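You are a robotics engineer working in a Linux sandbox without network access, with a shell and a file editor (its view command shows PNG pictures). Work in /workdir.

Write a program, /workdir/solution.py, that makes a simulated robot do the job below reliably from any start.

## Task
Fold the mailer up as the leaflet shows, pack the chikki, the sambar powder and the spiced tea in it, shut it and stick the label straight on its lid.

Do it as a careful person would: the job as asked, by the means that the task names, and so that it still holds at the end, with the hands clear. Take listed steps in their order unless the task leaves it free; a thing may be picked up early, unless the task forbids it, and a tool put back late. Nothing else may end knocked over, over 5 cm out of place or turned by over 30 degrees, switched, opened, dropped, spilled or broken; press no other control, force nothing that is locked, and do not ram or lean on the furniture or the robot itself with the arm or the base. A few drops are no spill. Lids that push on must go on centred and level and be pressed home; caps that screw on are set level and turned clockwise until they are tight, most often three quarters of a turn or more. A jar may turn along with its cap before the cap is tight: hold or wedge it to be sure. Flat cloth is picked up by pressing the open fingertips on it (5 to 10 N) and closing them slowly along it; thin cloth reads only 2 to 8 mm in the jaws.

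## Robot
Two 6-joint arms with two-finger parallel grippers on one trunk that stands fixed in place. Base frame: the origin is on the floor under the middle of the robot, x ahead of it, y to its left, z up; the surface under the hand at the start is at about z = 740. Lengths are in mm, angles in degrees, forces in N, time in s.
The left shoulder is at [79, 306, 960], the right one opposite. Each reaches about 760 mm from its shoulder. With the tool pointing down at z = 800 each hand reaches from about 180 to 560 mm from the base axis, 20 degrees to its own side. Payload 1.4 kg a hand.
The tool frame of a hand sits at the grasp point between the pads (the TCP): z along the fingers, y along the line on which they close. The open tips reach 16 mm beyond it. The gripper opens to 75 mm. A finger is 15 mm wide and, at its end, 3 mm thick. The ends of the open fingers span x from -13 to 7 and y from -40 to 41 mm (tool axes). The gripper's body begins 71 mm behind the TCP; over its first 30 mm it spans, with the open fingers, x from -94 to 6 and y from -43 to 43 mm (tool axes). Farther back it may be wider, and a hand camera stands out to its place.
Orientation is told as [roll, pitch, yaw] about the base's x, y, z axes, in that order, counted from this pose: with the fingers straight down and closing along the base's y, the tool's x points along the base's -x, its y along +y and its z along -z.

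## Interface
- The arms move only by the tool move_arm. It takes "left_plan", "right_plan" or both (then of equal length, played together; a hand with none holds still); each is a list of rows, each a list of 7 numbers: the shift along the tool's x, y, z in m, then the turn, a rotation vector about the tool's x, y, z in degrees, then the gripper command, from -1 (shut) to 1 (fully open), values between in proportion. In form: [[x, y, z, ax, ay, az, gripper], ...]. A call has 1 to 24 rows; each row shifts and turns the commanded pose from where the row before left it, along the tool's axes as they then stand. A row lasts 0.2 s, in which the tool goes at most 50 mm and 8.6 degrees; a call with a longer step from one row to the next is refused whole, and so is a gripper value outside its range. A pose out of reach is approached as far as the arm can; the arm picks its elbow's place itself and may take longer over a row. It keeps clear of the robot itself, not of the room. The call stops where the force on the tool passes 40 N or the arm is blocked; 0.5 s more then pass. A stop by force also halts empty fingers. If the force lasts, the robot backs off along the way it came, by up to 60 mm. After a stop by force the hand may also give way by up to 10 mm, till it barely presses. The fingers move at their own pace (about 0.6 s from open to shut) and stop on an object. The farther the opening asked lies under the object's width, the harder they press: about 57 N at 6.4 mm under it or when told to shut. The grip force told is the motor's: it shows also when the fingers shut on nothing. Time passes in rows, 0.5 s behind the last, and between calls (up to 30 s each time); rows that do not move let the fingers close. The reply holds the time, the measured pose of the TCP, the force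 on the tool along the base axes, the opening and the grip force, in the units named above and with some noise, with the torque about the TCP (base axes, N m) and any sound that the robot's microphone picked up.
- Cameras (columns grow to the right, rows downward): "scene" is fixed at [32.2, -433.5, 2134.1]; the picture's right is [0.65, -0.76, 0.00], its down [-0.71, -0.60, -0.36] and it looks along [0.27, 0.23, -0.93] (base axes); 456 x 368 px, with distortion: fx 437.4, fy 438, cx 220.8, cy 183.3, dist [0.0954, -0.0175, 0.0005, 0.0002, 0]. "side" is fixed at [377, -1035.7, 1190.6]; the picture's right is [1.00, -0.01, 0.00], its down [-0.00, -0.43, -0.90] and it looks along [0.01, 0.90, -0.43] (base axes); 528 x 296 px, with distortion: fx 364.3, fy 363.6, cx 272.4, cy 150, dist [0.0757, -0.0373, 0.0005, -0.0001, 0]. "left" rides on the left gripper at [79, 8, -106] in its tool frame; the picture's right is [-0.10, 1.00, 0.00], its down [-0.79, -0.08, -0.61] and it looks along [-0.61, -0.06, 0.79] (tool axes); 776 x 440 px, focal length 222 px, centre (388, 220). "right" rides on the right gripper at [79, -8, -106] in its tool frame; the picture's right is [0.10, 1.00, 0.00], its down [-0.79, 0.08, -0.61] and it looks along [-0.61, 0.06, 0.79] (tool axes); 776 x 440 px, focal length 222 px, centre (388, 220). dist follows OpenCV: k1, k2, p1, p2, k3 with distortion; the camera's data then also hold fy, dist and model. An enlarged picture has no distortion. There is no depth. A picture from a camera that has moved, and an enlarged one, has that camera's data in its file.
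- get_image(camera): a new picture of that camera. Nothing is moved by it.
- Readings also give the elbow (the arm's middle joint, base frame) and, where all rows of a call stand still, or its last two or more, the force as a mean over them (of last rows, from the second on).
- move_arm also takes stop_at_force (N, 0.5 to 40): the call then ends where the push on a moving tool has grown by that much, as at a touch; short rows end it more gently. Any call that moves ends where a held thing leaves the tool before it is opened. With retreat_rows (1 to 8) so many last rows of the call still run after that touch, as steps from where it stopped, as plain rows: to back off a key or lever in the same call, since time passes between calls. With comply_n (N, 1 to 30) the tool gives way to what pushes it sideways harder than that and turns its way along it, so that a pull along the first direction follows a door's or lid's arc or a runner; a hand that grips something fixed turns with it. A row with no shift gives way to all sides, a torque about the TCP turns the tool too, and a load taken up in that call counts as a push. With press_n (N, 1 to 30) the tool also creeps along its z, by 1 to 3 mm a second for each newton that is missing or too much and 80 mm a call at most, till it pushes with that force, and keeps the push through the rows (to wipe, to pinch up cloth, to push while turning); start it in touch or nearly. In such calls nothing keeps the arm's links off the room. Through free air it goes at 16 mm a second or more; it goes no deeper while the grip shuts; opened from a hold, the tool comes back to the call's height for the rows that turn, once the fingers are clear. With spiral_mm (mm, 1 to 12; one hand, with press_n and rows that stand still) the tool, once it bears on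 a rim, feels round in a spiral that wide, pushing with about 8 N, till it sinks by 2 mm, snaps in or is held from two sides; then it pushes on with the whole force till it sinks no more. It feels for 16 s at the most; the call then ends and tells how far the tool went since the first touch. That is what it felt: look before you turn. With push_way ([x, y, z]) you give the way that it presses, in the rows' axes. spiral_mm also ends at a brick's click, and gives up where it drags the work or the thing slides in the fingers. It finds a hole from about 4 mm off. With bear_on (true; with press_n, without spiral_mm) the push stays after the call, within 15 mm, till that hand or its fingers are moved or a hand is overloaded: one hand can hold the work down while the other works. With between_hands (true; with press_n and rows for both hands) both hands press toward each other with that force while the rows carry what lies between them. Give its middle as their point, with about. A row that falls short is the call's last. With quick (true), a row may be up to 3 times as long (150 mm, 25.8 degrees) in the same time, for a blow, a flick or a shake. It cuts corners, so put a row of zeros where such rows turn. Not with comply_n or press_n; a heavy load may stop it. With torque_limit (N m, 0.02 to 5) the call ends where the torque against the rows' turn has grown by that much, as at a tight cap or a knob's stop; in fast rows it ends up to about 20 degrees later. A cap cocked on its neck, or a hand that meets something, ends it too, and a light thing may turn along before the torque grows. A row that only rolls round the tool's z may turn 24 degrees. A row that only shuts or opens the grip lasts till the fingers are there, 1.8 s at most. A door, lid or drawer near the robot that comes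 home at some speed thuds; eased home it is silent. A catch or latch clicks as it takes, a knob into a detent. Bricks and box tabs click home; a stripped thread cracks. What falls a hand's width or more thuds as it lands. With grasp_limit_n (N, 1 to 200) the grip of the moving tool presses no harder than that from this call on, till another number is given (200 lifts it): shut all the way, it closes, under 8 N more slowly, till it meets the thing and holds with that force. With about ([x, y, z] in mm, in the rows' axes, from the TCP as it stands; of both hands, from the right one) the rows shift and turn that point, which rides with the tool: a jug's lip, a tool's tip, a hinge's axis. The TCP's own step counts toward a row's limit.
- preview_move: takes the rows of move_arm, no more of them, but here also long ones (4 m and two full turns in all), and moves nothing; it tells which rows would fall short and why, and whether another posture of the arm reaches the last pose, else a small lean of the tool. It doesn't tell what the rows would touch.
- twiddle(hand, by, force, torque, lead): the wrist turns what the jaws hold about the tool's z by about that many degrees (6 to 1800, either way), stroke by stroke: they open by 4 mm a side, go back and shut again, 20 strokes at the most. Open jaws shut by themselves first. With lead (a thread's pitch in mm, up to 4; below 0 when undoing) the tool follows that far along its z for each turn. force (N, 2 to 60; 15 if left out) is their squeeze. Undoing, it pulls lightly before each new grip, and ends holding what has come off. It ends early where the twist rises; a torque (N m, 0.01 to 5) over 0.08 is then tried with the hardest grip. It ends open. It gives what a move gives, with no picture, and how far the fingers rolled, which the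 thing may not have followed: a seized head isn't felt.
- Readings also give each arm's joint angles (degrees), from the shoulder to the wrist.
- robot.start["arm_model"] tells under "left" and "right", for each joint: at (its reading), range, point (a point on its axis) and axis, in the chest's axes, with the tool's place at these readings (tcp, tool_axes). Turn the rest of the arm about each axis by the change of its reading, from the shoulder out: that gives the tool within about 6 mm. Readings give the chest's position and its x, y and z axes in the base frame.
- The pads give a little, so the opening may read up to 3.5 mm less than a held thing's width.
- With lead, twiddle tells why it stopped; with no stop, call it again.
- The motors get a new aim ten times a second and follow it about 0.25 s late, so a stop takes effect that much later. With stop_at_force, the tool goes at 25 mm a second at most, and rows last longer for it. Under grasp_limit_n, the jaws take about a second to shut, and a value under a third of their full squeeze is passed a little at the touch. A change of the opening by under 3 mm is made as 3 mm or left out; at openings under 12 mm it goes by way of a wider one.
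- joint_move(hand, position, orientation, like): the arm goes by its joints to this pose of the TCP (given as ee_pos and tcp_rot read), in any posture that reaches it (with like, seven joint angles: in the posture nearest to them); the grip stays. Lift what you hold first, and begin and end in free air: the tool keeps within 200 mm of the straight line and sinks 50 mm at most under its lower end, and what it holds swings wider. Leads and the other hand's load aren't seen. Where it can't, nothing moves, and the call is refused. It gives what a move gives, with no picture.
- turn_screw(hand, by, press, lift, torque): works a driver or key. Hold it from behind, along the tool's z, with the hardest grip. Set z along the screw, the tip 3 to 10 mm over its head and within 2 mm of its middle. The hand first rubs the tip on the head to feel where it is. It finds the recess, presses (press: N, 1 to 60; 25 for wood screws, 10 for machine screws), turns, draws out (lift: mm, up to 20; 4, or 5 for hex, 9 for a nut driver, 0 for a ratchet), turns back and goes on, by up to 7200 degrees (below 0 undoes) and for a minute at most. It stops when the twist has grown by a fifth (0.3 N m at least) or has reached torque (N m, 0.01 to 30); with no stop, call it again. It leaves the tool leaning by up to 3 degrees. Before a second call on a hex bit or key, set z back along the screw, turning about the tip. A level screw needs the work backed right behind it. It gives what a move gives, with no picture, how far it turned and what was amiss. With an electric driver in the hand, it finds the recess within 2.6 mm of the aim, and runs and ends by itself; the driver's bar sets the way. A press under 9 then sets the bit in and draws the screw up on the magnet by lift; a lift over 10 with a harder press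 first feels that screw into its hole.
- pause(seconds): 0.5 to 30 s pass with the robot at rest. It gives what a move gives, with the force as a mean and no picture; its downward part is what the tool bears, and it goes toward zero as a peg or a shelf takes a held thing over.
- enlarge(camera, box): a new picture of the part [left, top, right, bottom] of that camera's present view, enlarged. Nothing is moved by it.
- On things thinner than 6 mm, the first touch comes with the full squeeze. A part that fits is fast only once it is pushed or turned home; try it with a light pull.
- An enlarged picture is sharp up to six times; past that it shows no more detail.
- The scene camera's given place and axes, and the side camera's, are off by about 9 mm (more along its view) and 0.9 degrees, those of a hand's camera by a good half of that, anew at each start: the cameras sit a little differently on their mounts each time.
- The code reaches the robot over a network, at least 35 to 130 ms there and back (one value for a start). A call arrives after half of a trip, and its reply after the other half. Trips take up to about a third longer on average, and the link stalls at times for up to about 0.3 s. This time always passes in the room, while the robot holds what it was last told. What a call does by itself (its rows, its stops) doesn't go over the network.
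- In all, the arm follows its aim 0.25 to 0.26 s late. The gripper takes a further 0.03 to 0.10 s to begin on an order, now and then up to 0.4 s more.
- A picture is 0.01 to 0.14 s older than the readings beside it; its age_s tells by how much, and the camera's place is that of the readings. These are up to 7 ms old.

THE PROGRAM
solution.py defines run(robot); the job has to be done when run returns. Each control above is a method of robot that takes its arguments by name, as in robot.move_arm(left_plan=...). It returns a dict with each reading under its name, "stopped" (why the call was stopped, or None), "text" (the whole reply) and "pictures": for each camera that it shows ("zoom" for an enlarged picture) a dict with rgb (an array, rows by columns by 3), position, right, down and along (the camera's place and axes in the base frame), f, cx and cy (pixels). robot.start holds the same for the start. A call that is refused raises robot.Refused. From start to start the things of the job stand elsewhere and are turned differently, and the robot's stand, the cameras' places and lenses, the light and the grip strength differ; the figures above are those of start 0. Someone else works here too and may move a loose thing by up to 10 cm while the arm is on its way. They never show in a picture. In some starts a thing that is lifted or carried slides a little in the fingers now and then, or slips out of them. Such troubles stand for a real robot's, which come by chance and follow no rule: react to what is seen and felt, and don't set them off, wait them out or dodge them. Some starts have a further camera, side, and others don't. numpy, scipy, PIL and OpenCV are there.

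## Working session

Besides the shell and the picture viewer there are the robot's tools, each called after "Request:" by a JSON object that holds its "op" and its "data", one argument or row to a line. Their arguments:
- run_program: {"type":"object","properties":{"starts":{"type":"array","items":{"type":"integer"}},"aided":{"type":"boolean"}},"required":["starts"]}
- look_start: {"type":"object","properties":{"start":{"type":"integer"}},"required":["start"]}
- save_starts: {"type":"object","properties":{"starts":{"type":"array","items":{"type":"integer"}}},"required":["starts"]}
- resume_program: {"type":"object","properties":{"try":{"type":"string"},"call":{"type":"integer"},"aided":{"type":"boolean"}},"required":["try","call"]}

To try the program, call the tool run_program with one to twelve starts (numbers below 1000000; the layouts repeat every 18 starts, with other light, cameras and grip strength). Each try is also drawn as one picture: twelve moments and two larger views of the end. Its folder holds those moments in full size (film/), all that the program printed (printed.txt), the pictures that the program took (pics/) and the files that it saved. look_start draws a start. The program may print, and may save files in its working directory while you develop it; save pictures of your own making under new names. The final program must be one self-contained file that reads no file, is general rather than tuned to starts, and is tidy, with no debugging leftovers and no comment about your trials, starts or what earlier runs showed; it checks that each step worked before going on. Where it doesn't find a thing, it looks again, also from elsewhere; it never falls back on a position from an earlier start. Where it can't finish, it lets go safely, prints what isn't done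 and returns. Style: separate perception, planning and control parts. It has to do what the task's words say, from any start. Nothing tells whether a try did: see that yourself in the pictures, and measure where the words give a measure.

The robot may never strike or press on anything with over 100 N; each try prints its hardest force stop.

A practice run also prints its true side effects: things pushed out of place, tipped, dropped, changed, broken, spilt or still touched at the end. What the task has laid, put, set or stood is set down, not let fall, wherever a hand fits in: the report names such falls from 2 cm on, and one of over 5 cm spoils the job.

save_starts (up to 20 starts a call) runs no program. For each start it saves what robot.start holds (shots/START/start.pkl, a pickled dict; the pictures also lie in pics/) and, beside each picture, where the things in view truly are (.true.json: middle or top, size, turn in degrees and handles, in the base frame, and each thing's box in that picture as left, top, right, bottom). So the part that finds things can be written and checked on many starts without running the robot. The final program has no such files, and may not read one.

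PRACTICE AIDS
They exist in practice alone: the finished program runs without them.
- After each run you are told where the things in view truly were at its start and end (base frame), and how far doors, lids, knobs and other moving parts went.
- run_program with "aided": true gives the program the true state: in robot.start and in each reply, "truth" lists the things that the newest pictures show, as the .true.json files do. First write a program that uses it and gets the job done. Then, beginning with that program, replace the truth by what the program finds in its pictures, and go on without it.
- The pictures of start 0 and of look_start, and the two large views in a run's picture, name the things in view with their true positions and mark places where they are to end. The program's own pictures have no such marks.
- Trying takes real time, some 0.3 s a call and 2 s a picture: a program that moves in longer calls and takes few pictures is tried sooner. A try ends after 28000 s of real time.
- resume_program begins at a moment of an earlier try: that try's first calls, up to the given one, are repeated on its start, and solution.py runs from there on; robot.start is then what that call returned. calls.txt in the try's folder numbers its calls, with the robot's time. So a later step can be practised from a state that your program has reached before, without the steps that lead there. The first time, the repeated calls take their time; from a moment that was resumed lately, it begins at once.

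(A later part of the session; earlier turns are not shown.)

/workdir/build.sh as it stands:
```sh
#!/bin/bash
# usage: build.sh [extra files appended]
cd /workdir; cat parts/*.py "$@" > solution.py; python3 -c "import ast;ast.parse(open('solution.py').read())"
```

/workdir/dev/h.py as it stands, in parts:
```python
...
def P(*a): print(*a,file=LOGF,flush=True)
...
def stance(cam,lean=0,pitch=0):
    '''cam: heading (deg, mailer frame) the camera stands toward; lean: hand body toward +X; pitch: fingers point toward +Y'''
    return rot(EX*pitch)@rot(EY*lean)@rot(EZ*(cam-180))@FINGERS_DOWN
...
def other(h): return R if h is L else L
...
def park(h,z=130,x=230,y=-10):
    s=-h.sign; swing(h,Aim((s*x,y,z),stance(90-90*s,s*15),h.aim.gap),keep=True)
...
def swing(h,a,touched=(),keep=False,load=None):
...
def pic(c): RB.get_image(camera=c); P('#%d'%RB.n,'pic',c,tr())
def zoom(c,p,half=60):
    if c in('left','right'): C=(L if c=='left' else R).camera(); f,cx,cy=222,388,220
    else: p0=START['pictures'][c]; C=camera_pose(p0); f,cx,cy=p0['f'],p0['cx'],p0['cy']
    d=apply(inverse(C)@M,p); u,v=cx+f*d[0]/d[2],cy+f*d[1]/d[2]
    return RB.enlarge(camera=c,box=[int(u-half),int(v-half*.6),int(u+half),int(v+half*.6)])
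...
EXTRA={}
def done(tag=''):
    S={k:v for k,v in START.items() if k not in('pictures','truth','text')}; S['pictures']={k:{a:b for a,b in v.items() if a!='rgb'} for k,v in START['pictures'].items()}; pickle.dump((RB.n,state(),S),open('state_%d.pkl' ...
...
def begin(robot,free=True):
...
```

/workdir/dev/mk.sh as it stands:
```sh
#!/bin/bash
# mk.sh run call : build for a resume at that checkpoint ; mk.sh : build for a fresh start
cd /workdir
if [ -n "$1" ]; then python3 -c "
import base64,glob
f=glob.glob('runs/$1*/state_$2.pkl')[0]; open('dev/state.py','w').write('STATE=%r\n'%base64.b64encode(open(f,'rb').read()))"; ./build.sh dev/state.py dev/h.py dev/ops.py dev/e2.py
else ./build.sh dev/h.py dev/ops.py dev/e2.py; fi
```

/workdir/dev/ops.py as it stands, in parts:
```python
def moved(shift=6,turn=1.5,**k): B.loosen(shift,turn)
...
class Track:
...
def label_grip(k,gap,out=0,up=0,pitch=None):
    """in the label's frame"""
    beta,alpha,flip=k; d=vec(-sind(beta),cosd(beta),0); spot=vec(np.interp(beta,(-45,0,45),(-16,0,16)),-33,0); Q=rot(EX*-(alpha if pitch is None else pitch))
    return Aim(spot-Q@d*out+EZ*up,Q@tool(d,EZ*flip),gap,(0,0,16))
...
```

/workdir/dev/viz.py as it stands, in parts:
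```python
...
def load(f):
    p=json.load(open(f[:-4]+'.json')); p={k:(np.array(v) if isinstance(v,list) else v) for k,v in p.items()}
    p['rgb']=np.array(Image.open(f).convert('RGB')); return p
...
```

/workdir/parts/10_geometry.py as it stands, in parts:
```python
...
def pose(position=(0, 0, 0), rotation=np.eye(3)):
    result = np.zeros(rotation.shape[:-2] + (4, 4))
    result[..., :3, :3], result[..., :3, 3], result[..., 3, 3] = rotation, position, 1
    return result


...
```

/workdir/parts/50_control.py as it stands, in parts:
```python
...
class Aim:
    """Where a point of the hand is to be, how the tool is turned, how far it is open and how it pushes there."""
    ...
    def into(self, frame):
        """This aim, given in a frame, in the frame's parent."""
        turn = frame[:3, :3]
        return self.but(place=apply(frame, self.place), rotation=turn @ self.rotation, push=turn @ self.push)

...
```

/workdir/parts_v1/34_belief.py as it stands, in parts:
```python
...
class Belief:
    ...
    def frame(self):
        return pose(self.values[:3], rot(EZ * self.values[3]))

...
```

```bash
cd /workdir; sed -n 291,531p dev/ops.py
```

```text
def walls(s): return ['front',('outer',s),('top',s),('inner',s),('front ear',s),('back ear',s)]
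def top_hold(h,sweep,angles,N=14):
    s=-h.sign; steady(h,[(s*94.8,y) for y in (-40,-15)],sweep,N,angles,66,walls(s))
def tracks(Ts,ways,gain=0.5,tag=None,**k):
    why=both(*[[a.moved(T.off) for a in w] for T,w in zip(Ts,ways)],**k)
    for T,w in zip(Ts,ways): T.e=apply(inverse(M)@T.h.tcp,w[-1].on)-w[-1].place; T.off=(T.off-gain*T.e).clip(-30,30)
    if tag is not None: P('#%d'%RB.n,tag,*[x for T in Ts for x in (T.h.name[0],'e',T.e,'F',T.h.force@M[:3,:3])],tr())
    if why: raise Halt(why)
def wings_in(end=53):
    l0=ANG['lid']; rest={s:ANG['wing',s] for s in SIDES}; l1=max(l0,0)
    def pk(s,l,w,off=0):
        nm=('wing',s); f=2.2*106*np.radians(max(w-rest[s],0))/38
        return (nm,(s*125,200),{'lid':l,nm:w},f,off)
    steps=lambda s:[pk(s,l0,rest[s],15),pk(s,l1,94),pk(s,25,94),pk(s,end,92)]
    rots={}
    for h in m.hands:
        s=-h.sign; e=9
        for p in steps(s):
            a,n=poke(*p); q,ee=rate_stances(h.errors,a.moved(-n*4).into(M),M[:3,:3]@STANCES,room(h,{**ANG,**p[2]},[p[0]],False),12); e=np.minimum(e,ee)
        v=np.minimum(e,1.2)-0.7*(1-STANCES[:,0,2]*-s)-0.1*(q[:,5]/100)**2; rots[h]=STANCES[v.argmax()]; P('wings in',h.name[0],'%.2f'%e[v.argmax()],desc(rots[h]))
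    def aim(h,*p,drag=0):
        a,n=poke(*pk(-h.sign,*p)); a=touching(a.but(rotation=rots[h]),n); arm=a.place-vec(a.place[0],59,64.5)
        return a.but(push=a.push+cross(EX,arm)/(arm@arm)*drag/2)
    for h in m.hands:
        if h.aim.push.any(): unhold(h)
    for h in m.hands: swing(h,aim(h,l0,rest[-h.sign],25),keep=True); look(h,'wing',quiet=True)
    l0=ANG['lid']; rest={s:ANG['wing',s] for s in SIDES}; Ts=[Track(h) for h in m.hands]
    tracks(Ts,[[aim(h,l0,rest[-h.sign],8)] for h in m.hands],0.8)
    tracks(Ts,[[aim(h,l0+(l1-l0)*t,rest[-h.sign]+(95-rest[-h.sign])*t) for t in np.linspace(0,1,5)] for h in m.hands],0.7,'pressed',step=6)
    for a,b in ((l1,15),(15,35),(35,end)):
        tracks(Ts,[[aim(h,l,95 if l<40 else 92,drag=moment(l,174)+20) for l in np.linspace(a,b,5)[1:]] for h in m.hands],0.6,b,step=6)
    wait(3); zoom('side',(0,0,90),70)
    both(*[[aim(h,end,88).but(push=(0,0,0)).moved(T.off*0),aim(h,end,88,40).but(push=(0,0,0)).moved((0,0,20))] for h,T in zip(m.hands,Ts)])
    expect({'lid':(end-6,8),('wing',1):(88,1),('wing',-1):(88,1)}); moved(4,1.5); look(R,'wings in')
def drag_box(h,goal):
    s=-h.sign; wall_hold(h,s,1); a=wall_aim(s,0,0,1); G=inverse(M)@goal; T=Track(h)
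    T(*[a.into(blend(np.eye(4),G,t)) for t in np.linspace(0,1,5)[1:]],step=15); T(a.into(G),tag='dragged'); let_go(h,30)
    B.assume([0,1,3],[*goal[:2,3],heading(goal[:,0])],[6,6,2]); fix(); look(h,'dragged')
def pack(h,name,x,lean):
    t=TRUE[name]; size=np.array(t['size']); C=inverse(M)@pose((*t['centre'][:2],M[2,3]),rot(EZ*t['yaw'])); i=[j for j,b in enumerate(BLOCKS) if np.linalg.norm(b.frame[:2,3]-t['centre'][:2])<5][0]; BLOCKS.pop(i); wide=size[1]
    def grip(k,gap,up=0): return Aim((0,0,7+up),rot(EY*k[0])@rot(EZ*k[1])@FINGERS_DOWN,gap)
    def slot(k): return turned(vec(x+np.sign(lean)*wide/2,0,4),EY*lean)@pose((x,4,4),rot(EZ*k[2]))
    O={k:[(grip(k,72,u).into(C),{},['table'],30) for u in (0,40)]+[(grip(k,wide+5).into(slot(k)).moved((0,0,u)),{},['table','base']+walls(1)+walls(-1),75) for u in (0,85)] for k in itertools.product((0,-10,10,-20,20,-30,30),(0,180),(90,-90))}
    k=best_of(h,O,name,False); Mi=M.copy(); at=lambda a:a.into(inverse(M)@Mi@C)
    swing(h,at(grip(k,72,50))); T=Track(h); T(at(grip(k,72,25))); T(at(grip(k,72)),step=15,gain=0.5); f0=h.force.copy()
    T(*[at(grip(k,0))]*6,gain=0,grasp_limit_n=28,tag='gripped'); m.play({h:[h.aim.moved((0,0,z)) for z in (10,30,60,100)]+[h.aim.moved((0,0,100))]*3}); show(h,'lifted')
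    put=lambda gap,up=0:grip(k,gap).into(slot(k)).moved((0,0,up))
    swing(h,put(0,100),load=apply(inverse(grip(k,0).tcp),[size*(a,b,0) for a in np.linspace(-.5,.5,7) for b in (-.5,0,.5)])); look(h,'carry'); T=Track(h); T(put(0,70)); T(put(0,28),step=20); T(put(0,0 if lean else 3),step=8,gain=0,tag='down',ok=True)
    g=h.gap+6; T(*[put(g,0 if lean else 3)]*4,gain=0,tag='open',ok=True); a=put(g,3); T(a.moved(-a.rotation[:,2]*15),gain=0,step=8); go(h,put(g-10,0).moved(-a.rotation[:,2]*60),put(g-10,0).moved(-a.rotation[:,2]*100),grasp_limit_n=200); moved(2,1); look(h,'packed'); P(TRUE[name])
def flap_force(F,r): return 6.3*np.clip(min(F-ANG['flap'],0.35*F+25),0,None)/r
def fold_flap(h,top=118,r=44):
    s=-h.sign; spot=(s*35,236.6+r)
    def pokes():
        l0,f0=ANG['lid'],ANG['flap']
        return [('flap',spot,{'lid':l,'flap':f},0.8*flap_force(f,r),off) for l,f,off in ((l0,f0,22),(l0,f0,0),(5,f0+3,0),(28,f0+8,0),(29,20,0),(29,50,0),(29,80,0),(27,100,0),(24,top,0))]+[('flap',spot,{'lid':l,'flap':f},0,off) for l,f,off in ((18,85,0),(14,55,5),(14,55,30))]
    ps=pokes(); made=[poke(*p) for p in ps]; aims=plan(h,[(a.moved(-n*4),STANCES,p[2],[p[0]],12) for (a,n),p in zip(made,ps)],arm=False,tag='flap')
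    top_hold(other(h),aims[::2],[p[2] for p in ps[3::3]])
    way=lambda:[touching(a.but(rotation=b.rotation),n) for (a,n),b in zip([poke(*p) for p in pokes()],aims)]
    swing(h,way()[0],keep=True); look(h,'flap',quiet=True); w=way(); T=Track(h); T(w[0])
    for a,p in list(zip(w,ps))[1:9]: T(a,gain=0.5,step=12,tag=list(p[2].values()))
    T(w[8],tag='again'); zoom('side',(0,0,110),70); wait(3); show(h)
    go(h,w[8].moved(T.off),w[9].moved(T.off/2),*w[10:],step=20); expect({'lid':(12,6),'flap':(0.65*(top-39),8)}); moved(2,1); look(h,'flap folded')
def wing_clip(s,l,w,F,off=0,up=0,gap=68,tilt=60):
    Rt=rot(EY*s*tilt)@stance(-90); k=np.sign(Rt[2,1]); ang={'back':90,'lid':l,'flap':F,('wing',s):w}; Fl=placed('flap',ang)
    crease,tip=apply(Fl,[(0,236.6,-0.5),(0,293,-0.5)]); y=crease[1]-np.interp(l,(0,20,30,45),(30,20,6,1))
    z=max(np.interp(y+d,(tip[1],crease[1]),(tip[2],crease[2])) for d in (-7,7))-gap*sind(tilt)+up
    Wg=placed(('wing',s),ang); n=Wg[:3,2]; p0=apply(Wg,(s*87,177,0)); x=p0[0]-((y-p0[1])*n[1]+(z-p0[2])*n[2]+7*abs(n[1]))/n[0]
    return Aim((x+s*off,y,z),Rt,gap,(0,-k*gap/2,16),n*4.0*max(w-ANG['wing',s],0)/34*(l<36))
def wings_in(end=52):
    A=lambda h,l,w=None,**k:wing_clip(-h.sign,l,w or ANG['wing',-h.sign],ANG['flap'],**k)
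    for h in m.hands:
        if h.aim.push.any(): unhold(h)
    for h in m.hands:
        P(*[score(h,a,{**ANG,'lid':l,('wing',1):90,('wing',-1):90},['flap','lid',('wing',-h.sign)],30,False) for l in (0,20,35,end) for a in [A(h,l,93)]])
        swing(h,A(h,ANG['lid'],off=35,up=12),keep=True); look(h,'wing',quiet=True)
    l0=ANG['lid']; Ts=[Track(h) for h in m.hands]
    tracks(Ts,[[A(h,l0,off=8,up=7)] for h in m.hands],0.8)
    tracks(Ts,[[A(h,l0,w,up=5) for w in np.linspace(ANG['wing',-h.sign],97,5)] for h in m.hands],0.7,'pressed',step=6)
    for a,b in ((l0,12),(12,32),(32,end)):
        tracks(Ts,[[A(h,l,np.interp(l,(30,40),(97,90))) for l in np.linspace(a,b,5)[1:]] for h in m.hands],0.6,b,step=6)
    wait(3); zoom('side',(0,0,90),70)
    both(*[[A(h,end,90,up=8),A(h,end,90,up=25,off=15),A(h,end,90,up=45,off=60)] for h in m.hands])
    expect({'lid':(end-10,8),('wing',1):(88,1),('wing',-1):(88,1)}); moved(4,1.5); look(R,'wings in')
def flap_clip(l,F,r,x=0,tau=15,cam=0,lift=0,wide=0):
    ang={'back':90,'lid':l,'flap':F}; Rt=rot(EX*tau)@stance(cam); k=np.sign(Rt[1,1]); across=k*Rt[:,1]
    p=apply(placed('flap',ang),(x,236.6+r,0)); Ld=placed('lid',ang); n=Ld[:3,2]; gap=((apply(Ld,(0,180,0))-p)@n)/(across@n)
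    gap=np.clip(gap+wide,0,75); f=6.3*max(F-ANG['flap'],0)/r
    return Aim(p+EZ*lift-across*wide/2,Rt,gap,(0,-k*gap/2,16),placed('flap',ang)[:3,2]*f*0.9)
def tuck(h):
    s=-h.sign; F0=ANG['flap']; path=[(46,F0+6,30),(52,85,36),(55,100,40),(58,116,40),(62,114,39),(68,109,36)]
    O={(cam,tau,x):[(flap_clip(l,F,r,x,tau,cam).but(push=(0,0,0)),{'lid':l,'flap':F},['flap','lid','front'],25) for l,F,r in path] for cam in (0,180) for tau in (10,15,20) for x in (-s*15,)}
    cam,tau,x=best_of(h,O,'tuck',False); A=lambda l,F,r,**k:flap_clip(l,F,r,x,tau,cam,**k)
    steady(other(h),[(-s*95.5,y) for y in (0,)],[o[0] for o in O[cam,tau,x][::2]],16,[{'lid':l} for l in (ANG['lid'],68,90)],66,walls(-s))
    l0=min(ANG['lid'],46); first=lambda lift:A(min(ANG['lid'],46),ANG['flap'],26,lift=lift,wide=10).but(push=(0,0,0))
    swing(h,first(30),keep=True); look(h,'tuck'); T=Track(h); T(first(12)); last=(min(ANG['lid'],46),ANG['flap'],26)
    for p in path:
        T(*[A(*q) for q in np.linspace(last,p,4)[1:]],step=5,gain=0.6,tag=p); last=p
        if p[0]==58: T(A(*p),gain=0.6,tag='again'); zoom('side',(0,-30,90),50)
    a=A(*last); k=np.sign(a.rotation[1,1]); top=apply(a.tcp,(0,k*a.gap/2,16)); d=(top-vec(0,59,64.2))@placed('lid',{'back':90,'lid':last[0]})[:3,1]; P('along',d); zoom('side',(0,-30,90),50)
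    def press(l,along,N): return Aim(apply(placed('lid',{'back':90,'lid':l}),(x,121.7+along,0)),a.rotation,75,(0,k*37.5,16),(0,0,-N))
    T.off[:2]*=0.3; T(press(last[0],d,2),gain=0,tag='free'); T(press(80,85,3),gain=0.5,tag=80); T(press(90,90,4),press(90,90,9),gain=0,step=4,tag='home'); sound(); wait(4); show(h); zoom('side',(0,-30,70),50)
    go(h,press(90,90,0),press(90,90,0).moved((0,0,70))); unhold(other(h)); expect({'lid':(86,6),'flap':(90,3)}); look(h,'shut'); wait(10); zoom('side',(0,0,70),60); show(h)
def wing_press(s,l,N=0,off=0,down=0,tilt=66,ahead=8,lead=-15):
    Ld=placed('lid',{'back':90,'lid':l}); Rt=rot(Ld[:3,1]*-s*5)@rot(EX*(0.8*l+lead))@rot(EY*s*tilt)@stance(-90)
    a=touching(Aim(apply(Ld,(s*(88.5+off),121.7+85,1.5+ahead)),Rt,0),-s*EX); a=a.but(on=a.on*(0,1,1)+(-0.5,0,0))
    arm=85*Ld[:3,1]; M_=np.interp(l,(0,5,50),(0,200,400))*(N>0)
    return a.but(push=-s*EX*N+Ld[:3,2]*M_/85/2-Ld[:3,1]*down)
def wings_in(end=52,N=9):
    A=lambda h,l,*a,**k:wing_press(-h.sign,l,*a,**k)
    for h in m.hands:
        if h.aim.push.any(): unhold(h)
    for h in m.hands:
        P(*[score(h,a,{**ANG,'lid':l,('wing',1):90,('wing',-1):90},['flap','lid',('wing',-h.sign)],30,False) for l in (0,20,35,end) for a in [A(h,l)]])
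        swing(h,A(h,ANG['lid'],off=45),keep=True); look(h,'wing',quiet=True)
    l0=ANG['lid']; Ts=[Track(h) for h in m.hands]
    tracks(Ts,[[A(h,l0,off=16)] for h in m.hands],0.8)
    tracks(Ts,[[A(h,l0,off=7),A(h,l0,2,4),A(h,l0,N*0.6)] for h in m.hands],0.5,'touch',step=5)
    tracks(Ts,[[A(h,l0,N),A(h,l0,N,down=1.5)] for h in m.hands],0.3,'pressed',step=5)
    for a,b in ((l0,14),(14,32),(32,end)):
        tracks(Ts,[[A(h,l,N,down=np.interp(l,(20,50),(1.5,0.5))) for l in np.linspace(a,b,5)[1:]] for h in m.hands],0.5,b,step=5)
    wait(3); zoom('side',(0,0,90),70)
    for T in Ts: T.off*=0.3
    tracks(Ts,[[A(h,end-4,N*0.6),A(h,end-6,0,0),A(h,end-6,0,40)] for h in m.hands],0,'off')
    expect({'lid':(end-12,12),('wing',1):(88,1),('wing',-1):(88,1)}); moved(4,1.5); look(R,'wings in')
    if TANG['wing',1]<80: raise Halt('wings')
def wing_roll(s,w,l,k,d=41,along=72,off=0,load=1,gap=None,KW=170):
    lam,psi,cam=k; ang={**ANG,'lid':l,('wing',s):w}; Ld=placed('lid',ang); Wg=placed(('wing',s),ang); Q=Ld[:3,:3]
    tip=apply(Wg,(s*(87+d),121.7+along,-off)); Rt=Q@tool((-s*cosd(lam)*cosd(psi),-sind(lam),-cosd(lam)*sind(psi)),EZ*cam*s); f=np.sign(Rt[:,1]@Q[:,2])
    if gap is None: gap=min(75,((tip-apply(Ld,(0,180,0)))@Q[:,2])/abs(Rt[:,1]@Q[:,2])+np.interp(w,(90,120,138),(75,14,0)))
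    F=Wg[:3,2]*KW*np.radians(min(max(w,0),0.365*w+6.7))/d*load; F=F-Q[:,2]*(F@Q[:,2])*np.interp(w,(115,138),(0,1))
    return Aim(tip,Rt,gap,(np.interp(w,(20,60),(0,4)),f*(gap/2+np.interp(w,(0,40,70,120),(6,3.5,3,0))),16),F)
def roll_wing(h,top=156):
    s=-h.sign; nm=('wing',s); l0=ANG['lid']; w0=ANG[nm]; ws=[w for w in (20,45,70,90,110,125,140) if w>w0+5]+[top]; lid=lambda w:l0+np.interp(w,(0,45,90,125),(0,5,2,0))
    O={k:[(wing_roll(s,w0,l0,k,off=14,load=0),{},[nm,'lid'],45)]+[(wing_roll(s,w,lid(w),k,load=0),{'lid':lid(w),nm:w},[nm,'lid'],60) for w in ws] for k in itertools.product(range(10,50,5),(-20,-10,0,10,20),SIDES)}
    k=best_of(h,O,'roll wing',False)
    steady(other(h),[(x,y) for x in (0,-s*15) for y in (-15,0)],[o[0] for o in O[k][::2]+O[k][-1:]],15,[{},{nm:90},{nm:top}],25,['base'])
    first=lambda out:wing_roll(s,ANG[nm],ANG['lid'],k,off=12,load=0).moved((s*out,0,0))
    swing(h,first(35),keep=True); look(h,'wing'); l0=ANG['lid']; T=Track(h); T(first(0)); last=ANG[nm]
    for w in ws:
        T(*[wing_roll(s,t,lid(t),k) for t in np.linspace(last,w,4)[1:]],gain=0.6,step=8,tag=w); last=w
    T(wing_roll(s,top,lid(top),k),gain=0.6,tag='again'); expect({nm:(top,6)}); look(h,'squeezed'); wait(3); zoom('side',(0,40,110),70); show(h)
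    a=wing_roll(s,120,l0,k,load=0,gap=60); go(h,wing_roll(s,135,l0,k,load=0.5).moved(T.off/2),a,wing_roll(s,88,l0,k,load=0),wing_roll(s,88,l0,k,load=0).moved((s*50,0,20)),step=15)
    expect({nm:(90,6)}); moved(2,1); look(h,'wing done')
def top_hold(h,sweep,angles,N=15):
    s=-h.sign; steady(h,[(x,y) for x in (0,s*15) for y in (-15,0)],sweep,N,angles,25,['base'])
def flap_roll(F,l,k,r=43,off=0,load=1,gap=None):
    x,tau,psi,cam=k; ang={**ANG,'lid':l,'flap':F}; Ld=placed('lid',ang); Fl=placed('flap',ang); Q=Ld[:3,:3]; tau=tau*np.interp(F,(120,170),(1,0.3))
    tip=apply(Fl,(x,236.6+r,-off)); Rt=Q@tool((-sind(psi),-cosd(psi)*cosd(tau),-cosd(psi)*sind(tau)),EZ*cam); f=np.sign(Rt[:,1]@Q[:,2])
    if gap is None: gap=min(75,((tip-apply(Ld,(0,180,0)))@Q[:,2])/abs(Rt[:,1]@Q[:,2])+np.interp(F,(90,115,135),(75,14,0)))
    N=Fl[:3,2]*290*np.clip((F-ANG['flap'])/52,0,1)/r*load; N=N-Q[:,2]*(N@Q[:,2])*np.interp(F,(115,135),(0,1))
    return Aim(tip,Rt,gap,(0,f*(gap/2+np.interp(F,(70,130),(2.5,0))),16),N)
def roll_flap(h,top=178,hold=10):
    s=-h.sign; l0=ANG['lid']; F0=ANG['flap']; Fs=[85,100,115,130,145,160,top]
    O={k:[(flap_roll(F0,l0,k,off=14,load=0),{},['flap','lid'],45)]+[(flap_roll(F,l0,k,load=0),{'flap':F},['flap','lid'],70) for F in Fs] for k in itertools.product((0,s*15),(0,10),(0,s*10,s*20),SIDES)}
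    k=best_of(h,O,'roll flap',False)
    top_hold(other(h),[o[0] for o in O[k]],[{},{'flap':90},{'flap':130}])
    first=lambda off:flap_roll(ANG['flap'],ANG['lid'],k,off=off,load=0)
    swing(h,first(35),keep=True); look(h,'flap'); l0=ANG['lid']; T=Track(h); T(first(10)); last=ANG['flap']
    for F in Fs:
        T(*[flap_roll(t,l0,k) for t in np.linspace(last,F,4)[1:]],gain=0.5,step=8,tag=F); last=F
    T(*[flap_roll(top,l0,k).but(gap=0,place=apply(flap_roll(top,l0,k).tcp,(0,0,16)),on=(0,0,16))]*4,gain=0,tag='shut'); wait(hold); zoom('side',(0,40,130),70); show(h)
    go(h,*[flap_roll(F,l0,k,load=0).moved(T.off/2) for F in (170,150,130)],flap_roll(110,l0,k,load=0),flap_roll(95,l0,k,load=0),flap_roll(95,l0,k,load=0,off=50),step=15)
    expect({'flap':(103,6)}); moved(2,1); look(h,'flap done'); wait(5); show(h)
def lid_aim(l,k,along=None,F=None,r=36,load=1,off=0,gap=75):
    x,psi,cam=k; ang={'back':90,'lid':l,'flap':F or 90}; Ld=placed('lid',ang); n=Ld[:3,2]
    Rt=rot(EX*np.interp(l,(0,30,70,90),(3,15,15,0)))@rot(EY*psi)@stance(cam); f=np.sign(Rt[1,1]); across=f*Rt[:,1]; push=np.zeros(3)
    if F is None: tip=apply(Ld,(x,121.7+along,-off))
    else:
        Fl=placed('flap',ang); p=apply(Fl,(x,236.6+r,0)); gap=((apply(Ld,(0,180,0))-p)@n)/(across@n); tip=p+across*gap; along=(tip-vec(0,59,64.2))@Ld[:3,1]; push=Fl[:3,2]*max(F-ANG['flap'],0)*4.3/r
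    return Aim(tip,Rt,gap,(0,f*(gap/2+np.interp(l,(20,90),(0,1.5))),16),load*(push+n*np.interp(l,(0,12,90),(0,300,360))/along))
def shut(h,nudge=115):
    s=-h.sign; l0=ANG['lid']; F0=ANG['flap']
    path=lambda k:[(l,lid_aim(l,k,100)) for l in (l0,20,40)]+[(l,lid_aim(l,k,F=F,r=r)) for l,F,r in ((48,F0-8,26),(54,nudge,34),(62,nudge,36),(71,nudge-4,31))]+[(80,lid_aim(80,k,85)),(90,lid_aim(90,k,95))]
    O={k:[(a,{'lid':l},['flap','lid','front'],40) for l,a in path(k)] for k in itertools.product((0,s*15),(0,s*10,s*20),(0,180))}
    k=best_of(h,O,'shut',False); top_hold(other(h),[o[0] for o in O[k][:3]],[{},{'lid':25},{'lid':42}])
    swing(h,lid_aim(l0,k,140,off=20,load=0),keep=True); T=Track(h); T(lid_aim(l0,k,100,off=12,load=0))
    for a,b in ((l0,20),(20,40)): T(*[lid_aim(l,k,100) for l in np.linspace(a,b,5)[1:]],gain=0.5,step=8,tag=b)
    unhold(other(h),110); show(h); park(other(h)); show(h)
    for l,a in path(k)[3:7]:
        T(a,gain=0.5,step=6,tag=l)
        if l in(62,71): zoom('side',(0,-30,90),50)
    T(lid_aim(80,k,85),gain=0.5,step=8,tag=80); T(lid_aim(90,k,95),gain=0,step=4,tag=90); sound(); T(lid_aim(90,k,95,load=2.5),gain=0,tag='home'); sound(); wait(4); show(h); zoom('side',(0,-30,70),50)
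    go(h,lid_aim(90,k,95,load=0),lid_aim(90,k,95,load=0,off=70),tag='off'); wait(10); zoom('side',(0,0,70),60); show(h); expect({'lid':(TANG['lid'],6)}); moved(4,2); look(h,'shut')
def clip(l,F,k,r=43,tilt=None,load=1,off=0,wide=0,rest=66,down=0):
    """one fingertip on the flap, the other on the lid's back; tilt: of the tool toward the front"""
    x,psi,cam=k; ang={'back':90,'lid':l,'flap':F}; Ld=placed('lid',ang); Fl=placed('flap',ang); n=Ld[:3,2]
    Rt=rot(EX*(l if tilt is None else tilt))@rot(EY*psi)@stance(cam); f=np.sign(Rt[:,1]@n); across=f*Rt[:,1]
    tip=apply(Fl,(x,236.6+r,-off)); gap=min(75,((tip-apply(Ld,(0,180,0)))@n)/(across@n)+wide)
    N=Fl[:3,2]*290*np.clip((F-rest)/(0.6*rest+11),0,1)/r; top=tip-across*gap; hinge=vec(x,59,64.2)
    lever=cross(top-hinge,n)[0]; want=np.interp(l,(0,12),(0,300))-cross(tip-hinge,N)[0]
    push=N+n*max(want/lever,0)*np.interp(wide,(0,14),(1,0))
    return Aim(tip,Rt,gap,(0,f*(gap/2+np.interp(F,(70,130),(2.5,0))),16),load*push*(1,0.15,0.8))
def shut(h,hold=8,nudge=116):
    s=-h.sign; l0=ANG['lid']; F0=ANG['flap']; L1=8
    def path(k):
        roll=[(np.interp(F,(F0,100),(l0+2,L1)),F) for F in (85,100,115,130,145,160,174)]
        w=[(l,F,clip(l,F,k,wide=np.interp(F,(85,100,115),(50,14,0)),rest=F0)) for l,F in roll]
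        for l in (L1,20,32,44):
            a=clip(l,174,k); w.append((l,174,a.but(gap=0,place=apply(a.tcp,(0,0,16)),on=vec(0,0,16),push=-EZ*3)))
        return w+[(l,F,clip(l,F,k,r,t,rest=103)) for l,F,r,t in ((45,150,42,38),(48,130,40,28),(54,nudge,38,20),(62,nudge,37,17),(71,nudge-4,31,15))]+[(80,95,lid_aim(80,k,85)),(90,95,lid_aim(90,k,95))]
    O={k:[(clip(l0,F0,k,off=14,wide=50),{},['flap','lid'],45)]+[(a,{'lid':l,'flap':F},['flap','lid','front'],70) for l,F,a in path(k)] for k in itertools.product((0,-s*15),(0,s*10,s*20),(0,180))}
    k=best_of(h,O,'shut',False)
    steady(other(h),[(-s*95.5,y) for y in (0,-20)],[o[0] for o in O[k]],15,[{'lid':l} for l in (l0,30,60,90)],66,walls(-s))
    first=lambda off:clip(ANG['lid'],ANG['flap'],k,off=off,load=0,wide=50)
    swing(h,first(35),keep=True); look(h,'flap'); l0=ANG['lid']; F0=ANG['flap']; T=Track(h); T(first(10)); w=path(k)
    for l,F,a in w[:7]: T(a,gain=0.4*(F<150),step=5,tag=F)
    T(*[w[7][2]]*3,gain=0,tag='shut'); T.off*=0.3; T(*[x[2] for x in w[8:11]],gain=0,step=5,turn=3,tag='leaned'); wait(hold); zoom('side',(0,0,110),70); show(h)
    for l,F,a in w[11:16]:
        T(a,gain=0.5,step=6,tag=(l,F))
        if l in(62,71): zoom('side',(0,-30,90),50)
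    T(lid_aim(80,k,85),gain=0.5,step=8,tag=80); T(lid_aim(90,k,95),gain=0,step=4,tag=90); sound(); T(lid_aim(90,k,95,load=2.5),gain=0,tag='home'); sound(); wait(4); show(h); zoom('side',(0,-30,70),50)
    go(h,lid_aim(90,k,95,load=0),lid_aim(90,k,95,load=0,off=70),tag='off'); unhold(other(h)); wait(10); zoom('side',(0,0,70),60); show(h); expect({'lid':(TANG['lid'],6),'flap':(100,3)}); moved(4,2); look(h,'shut')
def shut(h,nudge=113):
    s=-h.sign; l0=ANG['lid']; F0=ANG['flap']
    def path(k):
        w=[(l,F,clip(l,F,k,r,t,wide=wide,rest=F0)) for l,F,r,t,wide in ((l0+3,85,43,2,40),(6,100,43,3,8),(14,104,43,5,0),(28,104,43,8,0),(42,106,43,10,0),(52,nudge,43,12,0),(58,nudge,42,12,0),(64,nudge,39,12,0),(71,nudge-4,32,12,0))]
        return w+[(80,95,lid_aim(80,k,85,load=1.4)),(90,92,lid_aim(90,k,95,load=1.4))]
    O={k:[(clip(l0,F0,k,off=14,wide=50,tilt=5),{},['flap','lid'],45)]+[(a,{'lid':l,'flap':F},['flap','lid','front'],70) for l,F,a in path(k)] for k in itertools.product((0,-s*15),(0,s*10,s*20),(0,180))}
    k=best_of(h,O,'shut',False)
    steady(other(h),[(-s*95.5,y) for y in (0,-20)],[o[0] for o in O[k]],15,[{'lid':l} for l in (l0,30,60,90)],66,walls(-s))
    first=lambda off:clip(ANG['lid'],ANG['flap'],k,off=off,load=0,wide=50,tilt=5)
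    swing(h,first(25),keep=True); look(h,'flap'); l0=ANG['lid']; F0=ANG['flap']; T=Track(h); T(first(10)); w=path(k)
    for l,F,a in w[:9]:
        T(a,gain=0.4,step=5,tag=(l,F,round(a.gap),a.push))
        if l in(58,71): zoom('side',(0,-30,90),50)
    T(w[9][2],gain=0.5,step=8,tag=80); T(w[10][2],gain=0,step=4,tag=90); sound(); T(lid_aim(90,k,95,load=3),gain=0,tag='home'); sound(); wait(4); show(h); zoom('side',(0,-30,70),50)
    go(h,lid_aim(90,k,95,load=0),lid_aim(90,k,95,load=0,off=70),tag='off'); unhold(other(h)); wait(10); zoom('side',(0,0,70),60); show(h); expect({'lid':(TANG['lid'],6),'flap':(95,3)}); moved(4,2); look(h,'shut')
def label_grip(k,gap,out=0,up=0,pitch=None):
    """in the label's frame"""
    beta,alpha,flip=k; d=vec(-sind(beta),cosd(beta),0); spot=vec(np.interp(beta,(-45,0,45),(-16,0,16)),-33,0); Q=rot(EX*-(alpha if pitch is None else pitch))
    return Aim(spot-Q@d*out+EZ*up,Q@tool(d,EZ*flip),gap,(0,0,16))
def label(h,C):
    G=pose((10,0,66)); c=inverse(M)@C
    O={k:[(label_grip(k,26,o).into(c),{},[('thing',0)],25) for o in (30,0)]+[(label_grip(k,2,0,u).into(G),{},['lid','front','flap'],30) for u in (40,8)] for k in itertools.product(range(-60,76,15),(15,25,35,45),SIDES)}
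    k=best_of(h,O,'label',False); g=lambda *a,**kw:label_grip(k,*a,**kw).into(inverse(M)@C)
    swing(h,g(26,35),keep=True); T=Track(h); T(g(26,25)); T(g(26),step=10,tag='at'); zoom('right',apply(c,(0,-20,0)),110); T(*[g(0)]*5,gain=0,tag='shut'); zoom('right',apply(c,(0,-20,0)),110); zoom('side',apply(c,(0,0,0)),44)
    for u,y in ((10,1),(25,5),(45,12),(70,12)):
        T(g(0).moved(c[:3,:3]@vec(0,y,u)),gain=0,step=5,tag=u); P(TRUE['label']); zoom('side',apply(c,(0,0,20)),44)
    zoom('right',apply(c,(0,0,70)),130); EXTRA['k']=k
    swing(other(h),Aim((-110,0,110),stance(180,-40),75)); swing(h,label_grip(k,0,0,70).into(G),keep=True); P(TRUE['label']); pic('left'); zoom('right',(0,0,110),130); zoom('side',(0,0,100),44); P(TRUE['label'])
```

```bash
cd /workdir; cat runs/079*/log.txt | cut -c1-260; tail -30 runs/079*/printed.txt | cut -c1-400; cat shots/10/pics/000_scene.true.json | python3 -c "
import json,sys
d=json.load(sys.stdin)
for t in (d if isinstance(d,list) else d['things']):
    if not t['name'].startswith('mailer '): print(t)
"
```

```text
best label r (-15, 45, -1) 1.19 1.49reach 1.44reach 2.26reach 1.19front
#486 at r err [ 0.7  0.7 -1.6] rot [-0.1 -0.1 -0.1] off [-0.3  1.7  1.6] F [ 0.2 -3.6  1.9] g26.6 T[345, 22, 741] y-93.0 t0 w-=92 lid=91 flap=88 back=91
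#488 shut r err [ 0.1  4.5 13. ] rot [ 2.3  0.2 -0.8] off [-0.3  1.7  1.6] F [ 1.1 -4.5  3.1] g0.3 T[345, 22, 741] y-93.0 t0 w-=92 lid=91 flap=88 back=91
#491 10 r err [0.5 2.8 3.9] rot [ 0.6  0.  -0.7] off [-0.3  1.7  1.6] F [ 0.5 -0.2 -1.8] g0.3 T[345, 22, 741] y-93.0 t0 w-=92 lid=91 flap=88 back=91
{'name': 'label', 'centre': [551.0, -309.0, 826.0], 'size': [60.0, 90.0, 0.0], 'yaw': -74.0, 'tilt': 0, 'foot_top_z': [815.0, 836.0]}
#493 25 r err [0.1 1.7 1.9] rot [ 0.1 -0.1 -0.3] off [-0.3  1.7  1.6] F [-0.1  0.5 -2.5] g0.3 T[345, 22, 741] y-93.0 t0 w-=92 lid=91 flap=88 back=91
{'name': 'label', 'centre': [553.0, -309.0, 832.0], 'size': [60.0, 90.0, 0.0], 'yaw': -74.0, 'tilt': 25, 'foot_top_z': [815.0, 849.0]}
#495 45 r err [-1.1  2.4  1.3] rot [ 0.2 -0.1 -0.1] off [-0.3  1.7  1.6] F [ 1.9 -3.7  0.4] g0.3 T[345, 22, 741] y-93.0 t0 w-=92 lid=91 flap=88 back=91
{'name': 'label', 'centre': [557.0, -308.0, 842.0], 'size': [60.0, 90.0, 0.0], 'yaw': -74.0, 'tilt': 37, 'foot_top_z': [815.0, 870.0]}
#497 70 r err [-1.1  2.5  2.9] rot [ 0.2 -0.1 -0.1] off [-0.3  1.7  1.6] F [ 0.7  0.1 -1.5] g0.3 T[345, 22, 741] y-93.0 t0 w-=92 lid=91 flap=88 back=91
{'name': 'label', 'centre': [550.0, -309.0, 862.0], 'size': [60.0, 90.0, 0.0], 'yaw': -74.0, 'tilt': 50, 'foot_top_z': [828.0, 896.0]}
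  DESYNC right [-17.1   9.2   2.6  -1.3  -3.4  -0.4]
{'name': 'label', 'centre': [335.0, -11.0, 858.0], 'size': [60.0, 90.0, 0.0], 'yaw': -95.0, 'tilt': 49, 'foot_top_z': [823.0, 892.0]}
#503 pic left T[345, 22, 741] y-93.0 t0 w-=92 lid=91 flap=88 w+=89
{'name': 'label', 'centre': [335.0, -11.0, 858.0], 'size': [60.0, 90.0, 0.0], 'yaw': -95.0, 'tilt': 49, 'foot_top_z': [823.0, 892.0]}
== #505  E[347.1  18.7 738.7 -92.7] back=92 lid=90 flap=94 w+=89 w-=93
{'name': 'mailer', 'centre': [391.0, -20.0, 741.0], 'size': [196.0, 118.0, 3.0], 'yaw': -73.0, 'tilt': 0, 'foot_top_z': [740.0, 743.0], 'box': [186, 180, 226, 238]}
{'name': 'chikki', 'centre': [373.0, -516.0, 749.0], 'size': [90.0, 42.0, 18.0], 'yaw': -139.0, 'tilt': 0, 'foot_top_z': [740.0, 758.0], 'box': [257, 89, 274, 98]}
{'name': 'sambar powder', 'centre': [370.0, 331.0, 751.0], 'size': [85.0, 48.0, 22.0], 'yaw': 179.0, 'tilt': 0, 'foot_top_z': [740.0, 762.0], 'box': [152, 299, 184, 327]}
{'name': 'spiced tea', 'centre': [294.0, -304.0, 751.0], 'size': [70.0, 48.0, 22.0], 'yaw': -154.0, 'tilt': 0, 'foot_top_z': [740.0, 762.0], 'box': [251, 140, 272, 155]}
{'name': 'label', 'centre': [545.0, -311.0, 815.0], 'size': [60.0, 90.0, 0.0], 'yaw': -74.0, 'tilt': 0, 'foot_top_z': [814.0, 816.0], 'box': [185, 105, 212, 123]}
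{'name': 'label feeder', 'centre': [581.0, -300.0, 777.0], 'size': [120.0, 118.0, 75.0], 'yaw': -74.0, 'tilt': 0, 'foot_top_z': [740.0, 815.0], 'box': [169, 97, 206, 139]}
```

```bash
cd /workdir; ls runs/079*/pics; python3 dev/viz.py viz/m.png 2 700 runs/079*/pics/*_left.png runs/079*/pics/*zoom*.png 2>&1 | tail -1; ls start0/pics
```

```text
555_right.json
555_right.png
560_zoom.json
560_zoom.png
562_zoom.json
562_zoom.png
563_zoom.json
563_zoom.png
565_zoom.json
565_zoom.png
567_zoom.json
567_zoom.png
569_zoom.json
569_zoom.png
571_zoom.json
571_zoom.png
572_zoom.json
572_zoom.png
576_left.json
576_left.png
577_zoom.json
577_zoom.png
578_zoom.json
578_zoom.png
000_left.json
000_left.png
000_right.json
000_right.png
000_scene.json
000_scene.png
000_side.json
000_side.png
```

View /workdir/viz/m.png

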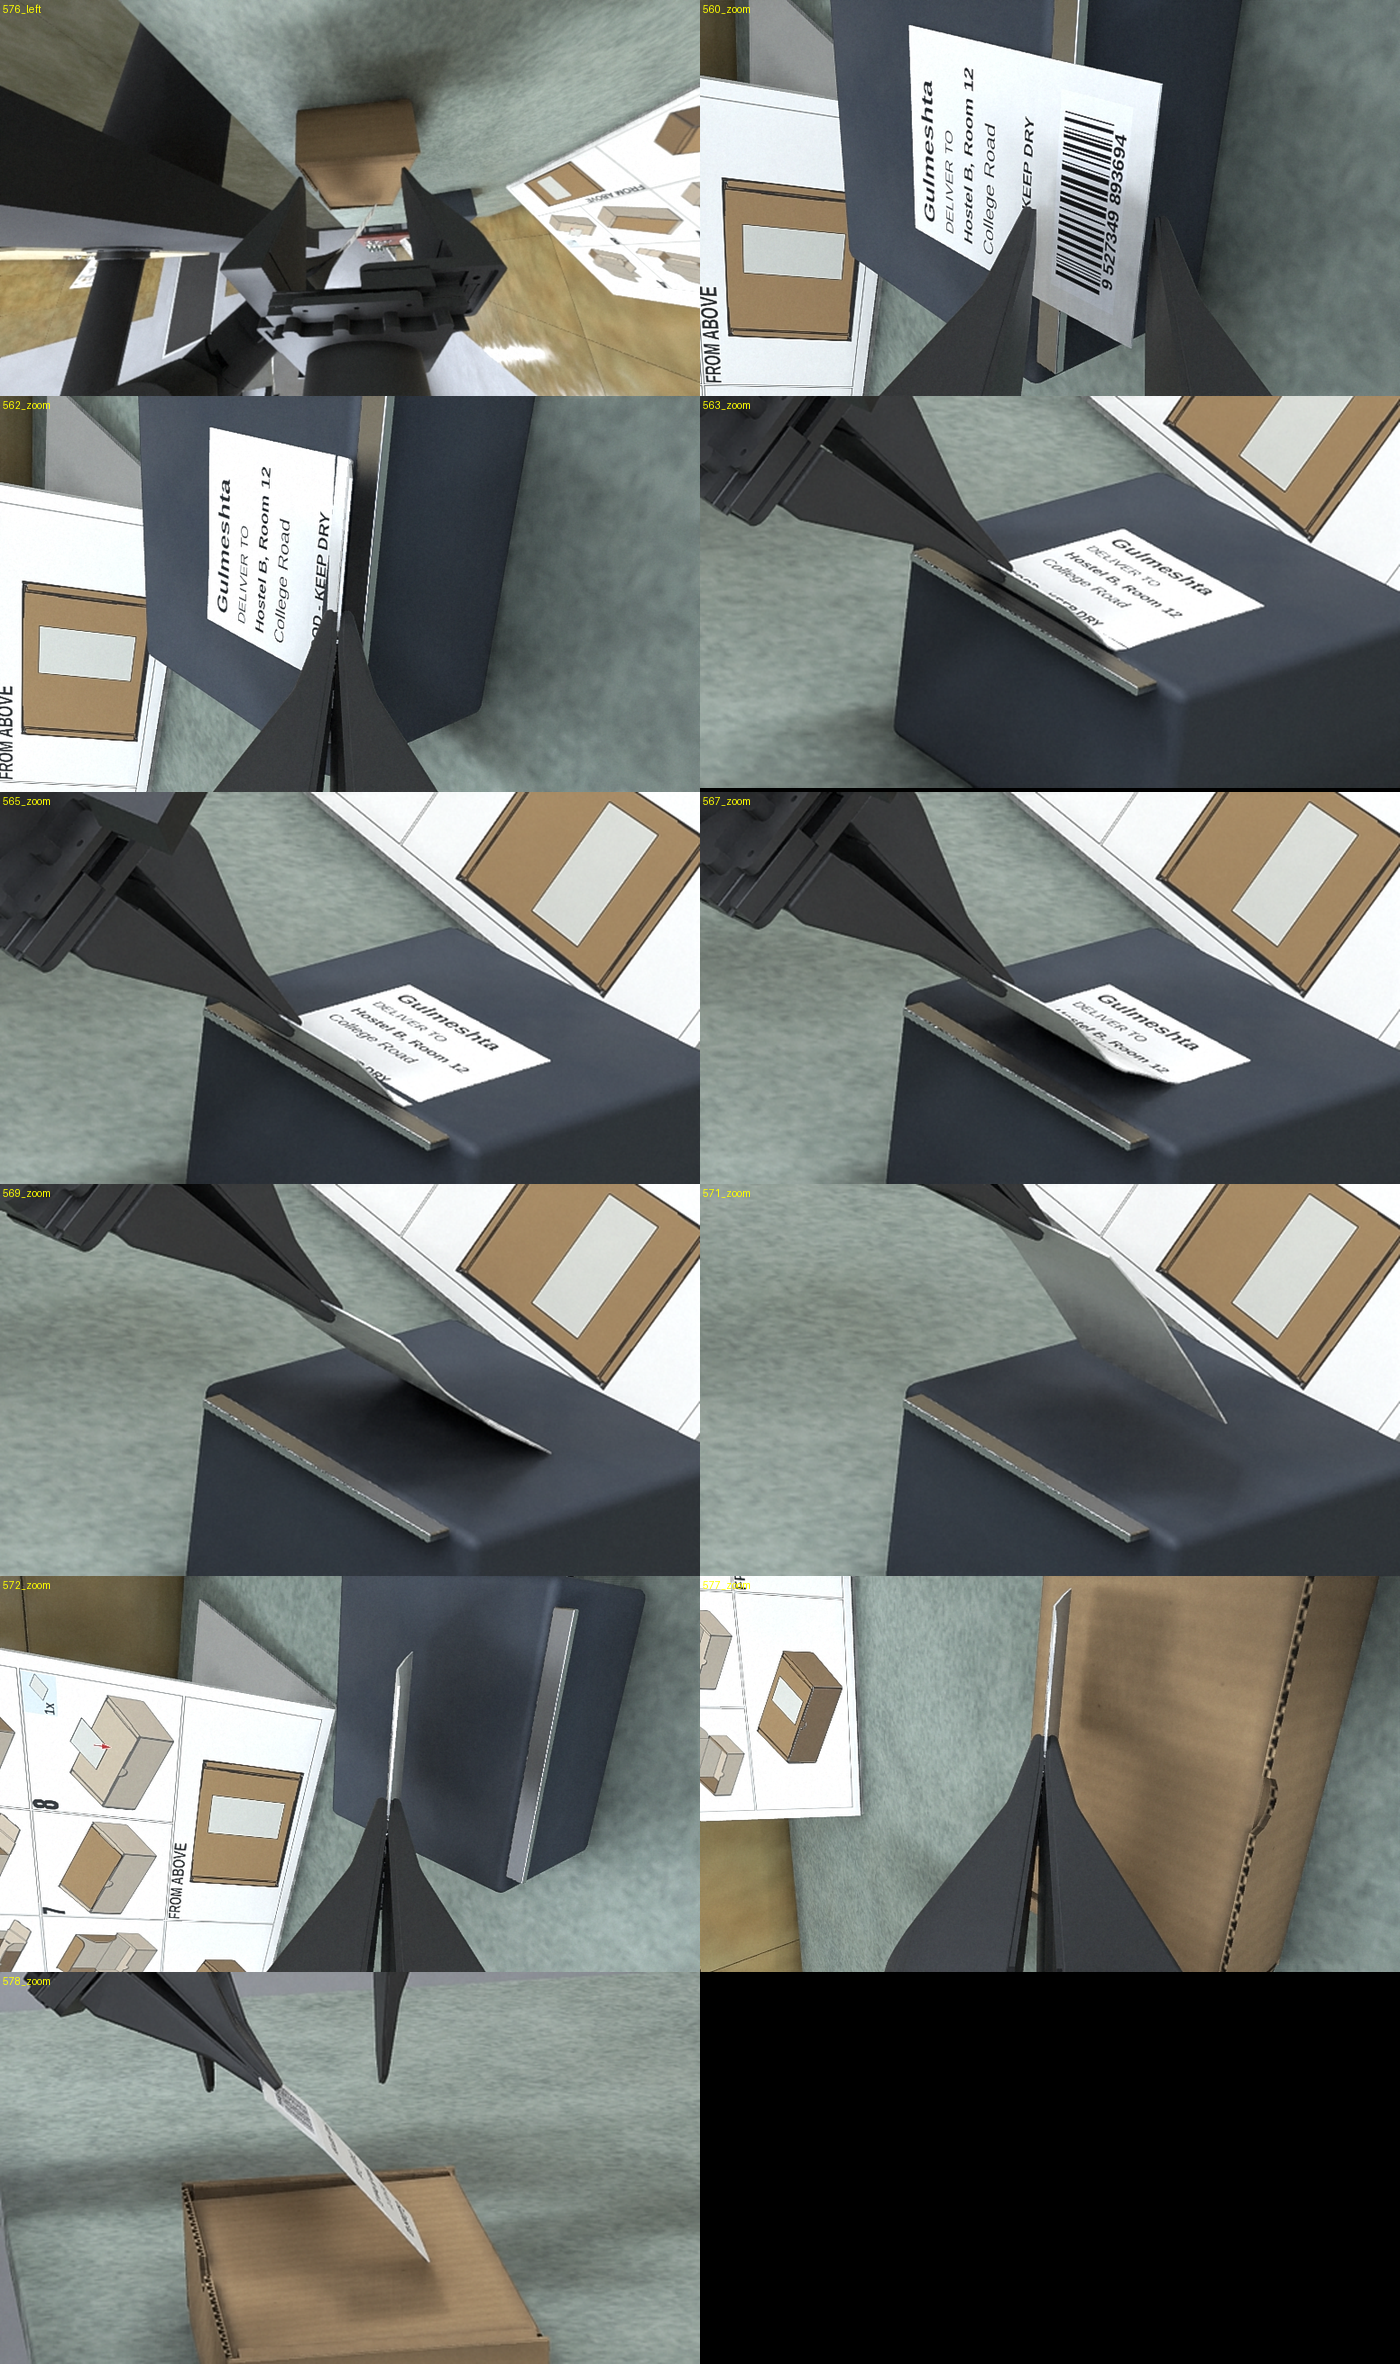

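```bash
cd /workdir; cat >> dev/ops.py <<'E'
def lay(h):
    k=EXTRA['k']; o=other(h); G=pose((10,0,66)); al=k[1]
    def held(up,gap=0,pitch=al,out=0):
        """far end on the lid, the label arching up to the fingers"""
        reach=np.sqrt(max(78**2-up**2,0))-0.02*up
        return label_grip(k,gap,out,up,pitch).moved((0,78-reach,0)).into(G)
    pr=lambda x,y,z,N=0,gap=0:Aim((10+x,y,66+z),stance(135,-15,-15),gap,(0,0,16),(0,0,-N))
    swing(o,pr(-20,45,50,gap=75),keep=True); T=Track(h); T(held(58).moved((0,0,12))); T(held(58).moved((0,0,6)),tag='over'); pic('left'); P(TRUE['label'])
    for up in (54,45,32,20):
        T(held(up),step=4,gain=0.5,tag=up); zoom('side',(0,0,80),36); P(TRUE['label'])
    pic('left'); U=Track(o); U(pr(0,28,35)); U(pr(0,28,10)); U(pr(0,28,0),pr(0,28,0,8),step=4,gain=0,tag='press'); zoom('side',(0,0,80),36)
    T(held(12),gain=0,tag=12); T(*[held(12,12)]*4,gain=0,tag='open'); zoom('side',(0,0,80),36)
    T(held(12,12,out=10),held(12,12,out=20),step=3,gain=0,tag='out'); zoom('side',(0,0,80),36); T(held(12,12,out=50),step=6,gain=0,tag='out'); zoom('side',(0,0,80),36); P(TRUE['label'])
    U(pr(0,28,0,0),pr(0,28,50),gain=0); park(h); zoom('side',(0,0,80),36); P(TRUE['label']); pic('left')
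E
cat > dev/e2.py <<'E'
def main(robot):
    begin(robot)
    BLOCKS[:]=[b for b in BLOCKS if np.linalg.norm(b.frame[:2,3]-M[:2,3])>100]
    lay(R); done()
E
dev/mk.sh 079 505
```

```text
(no output)
```

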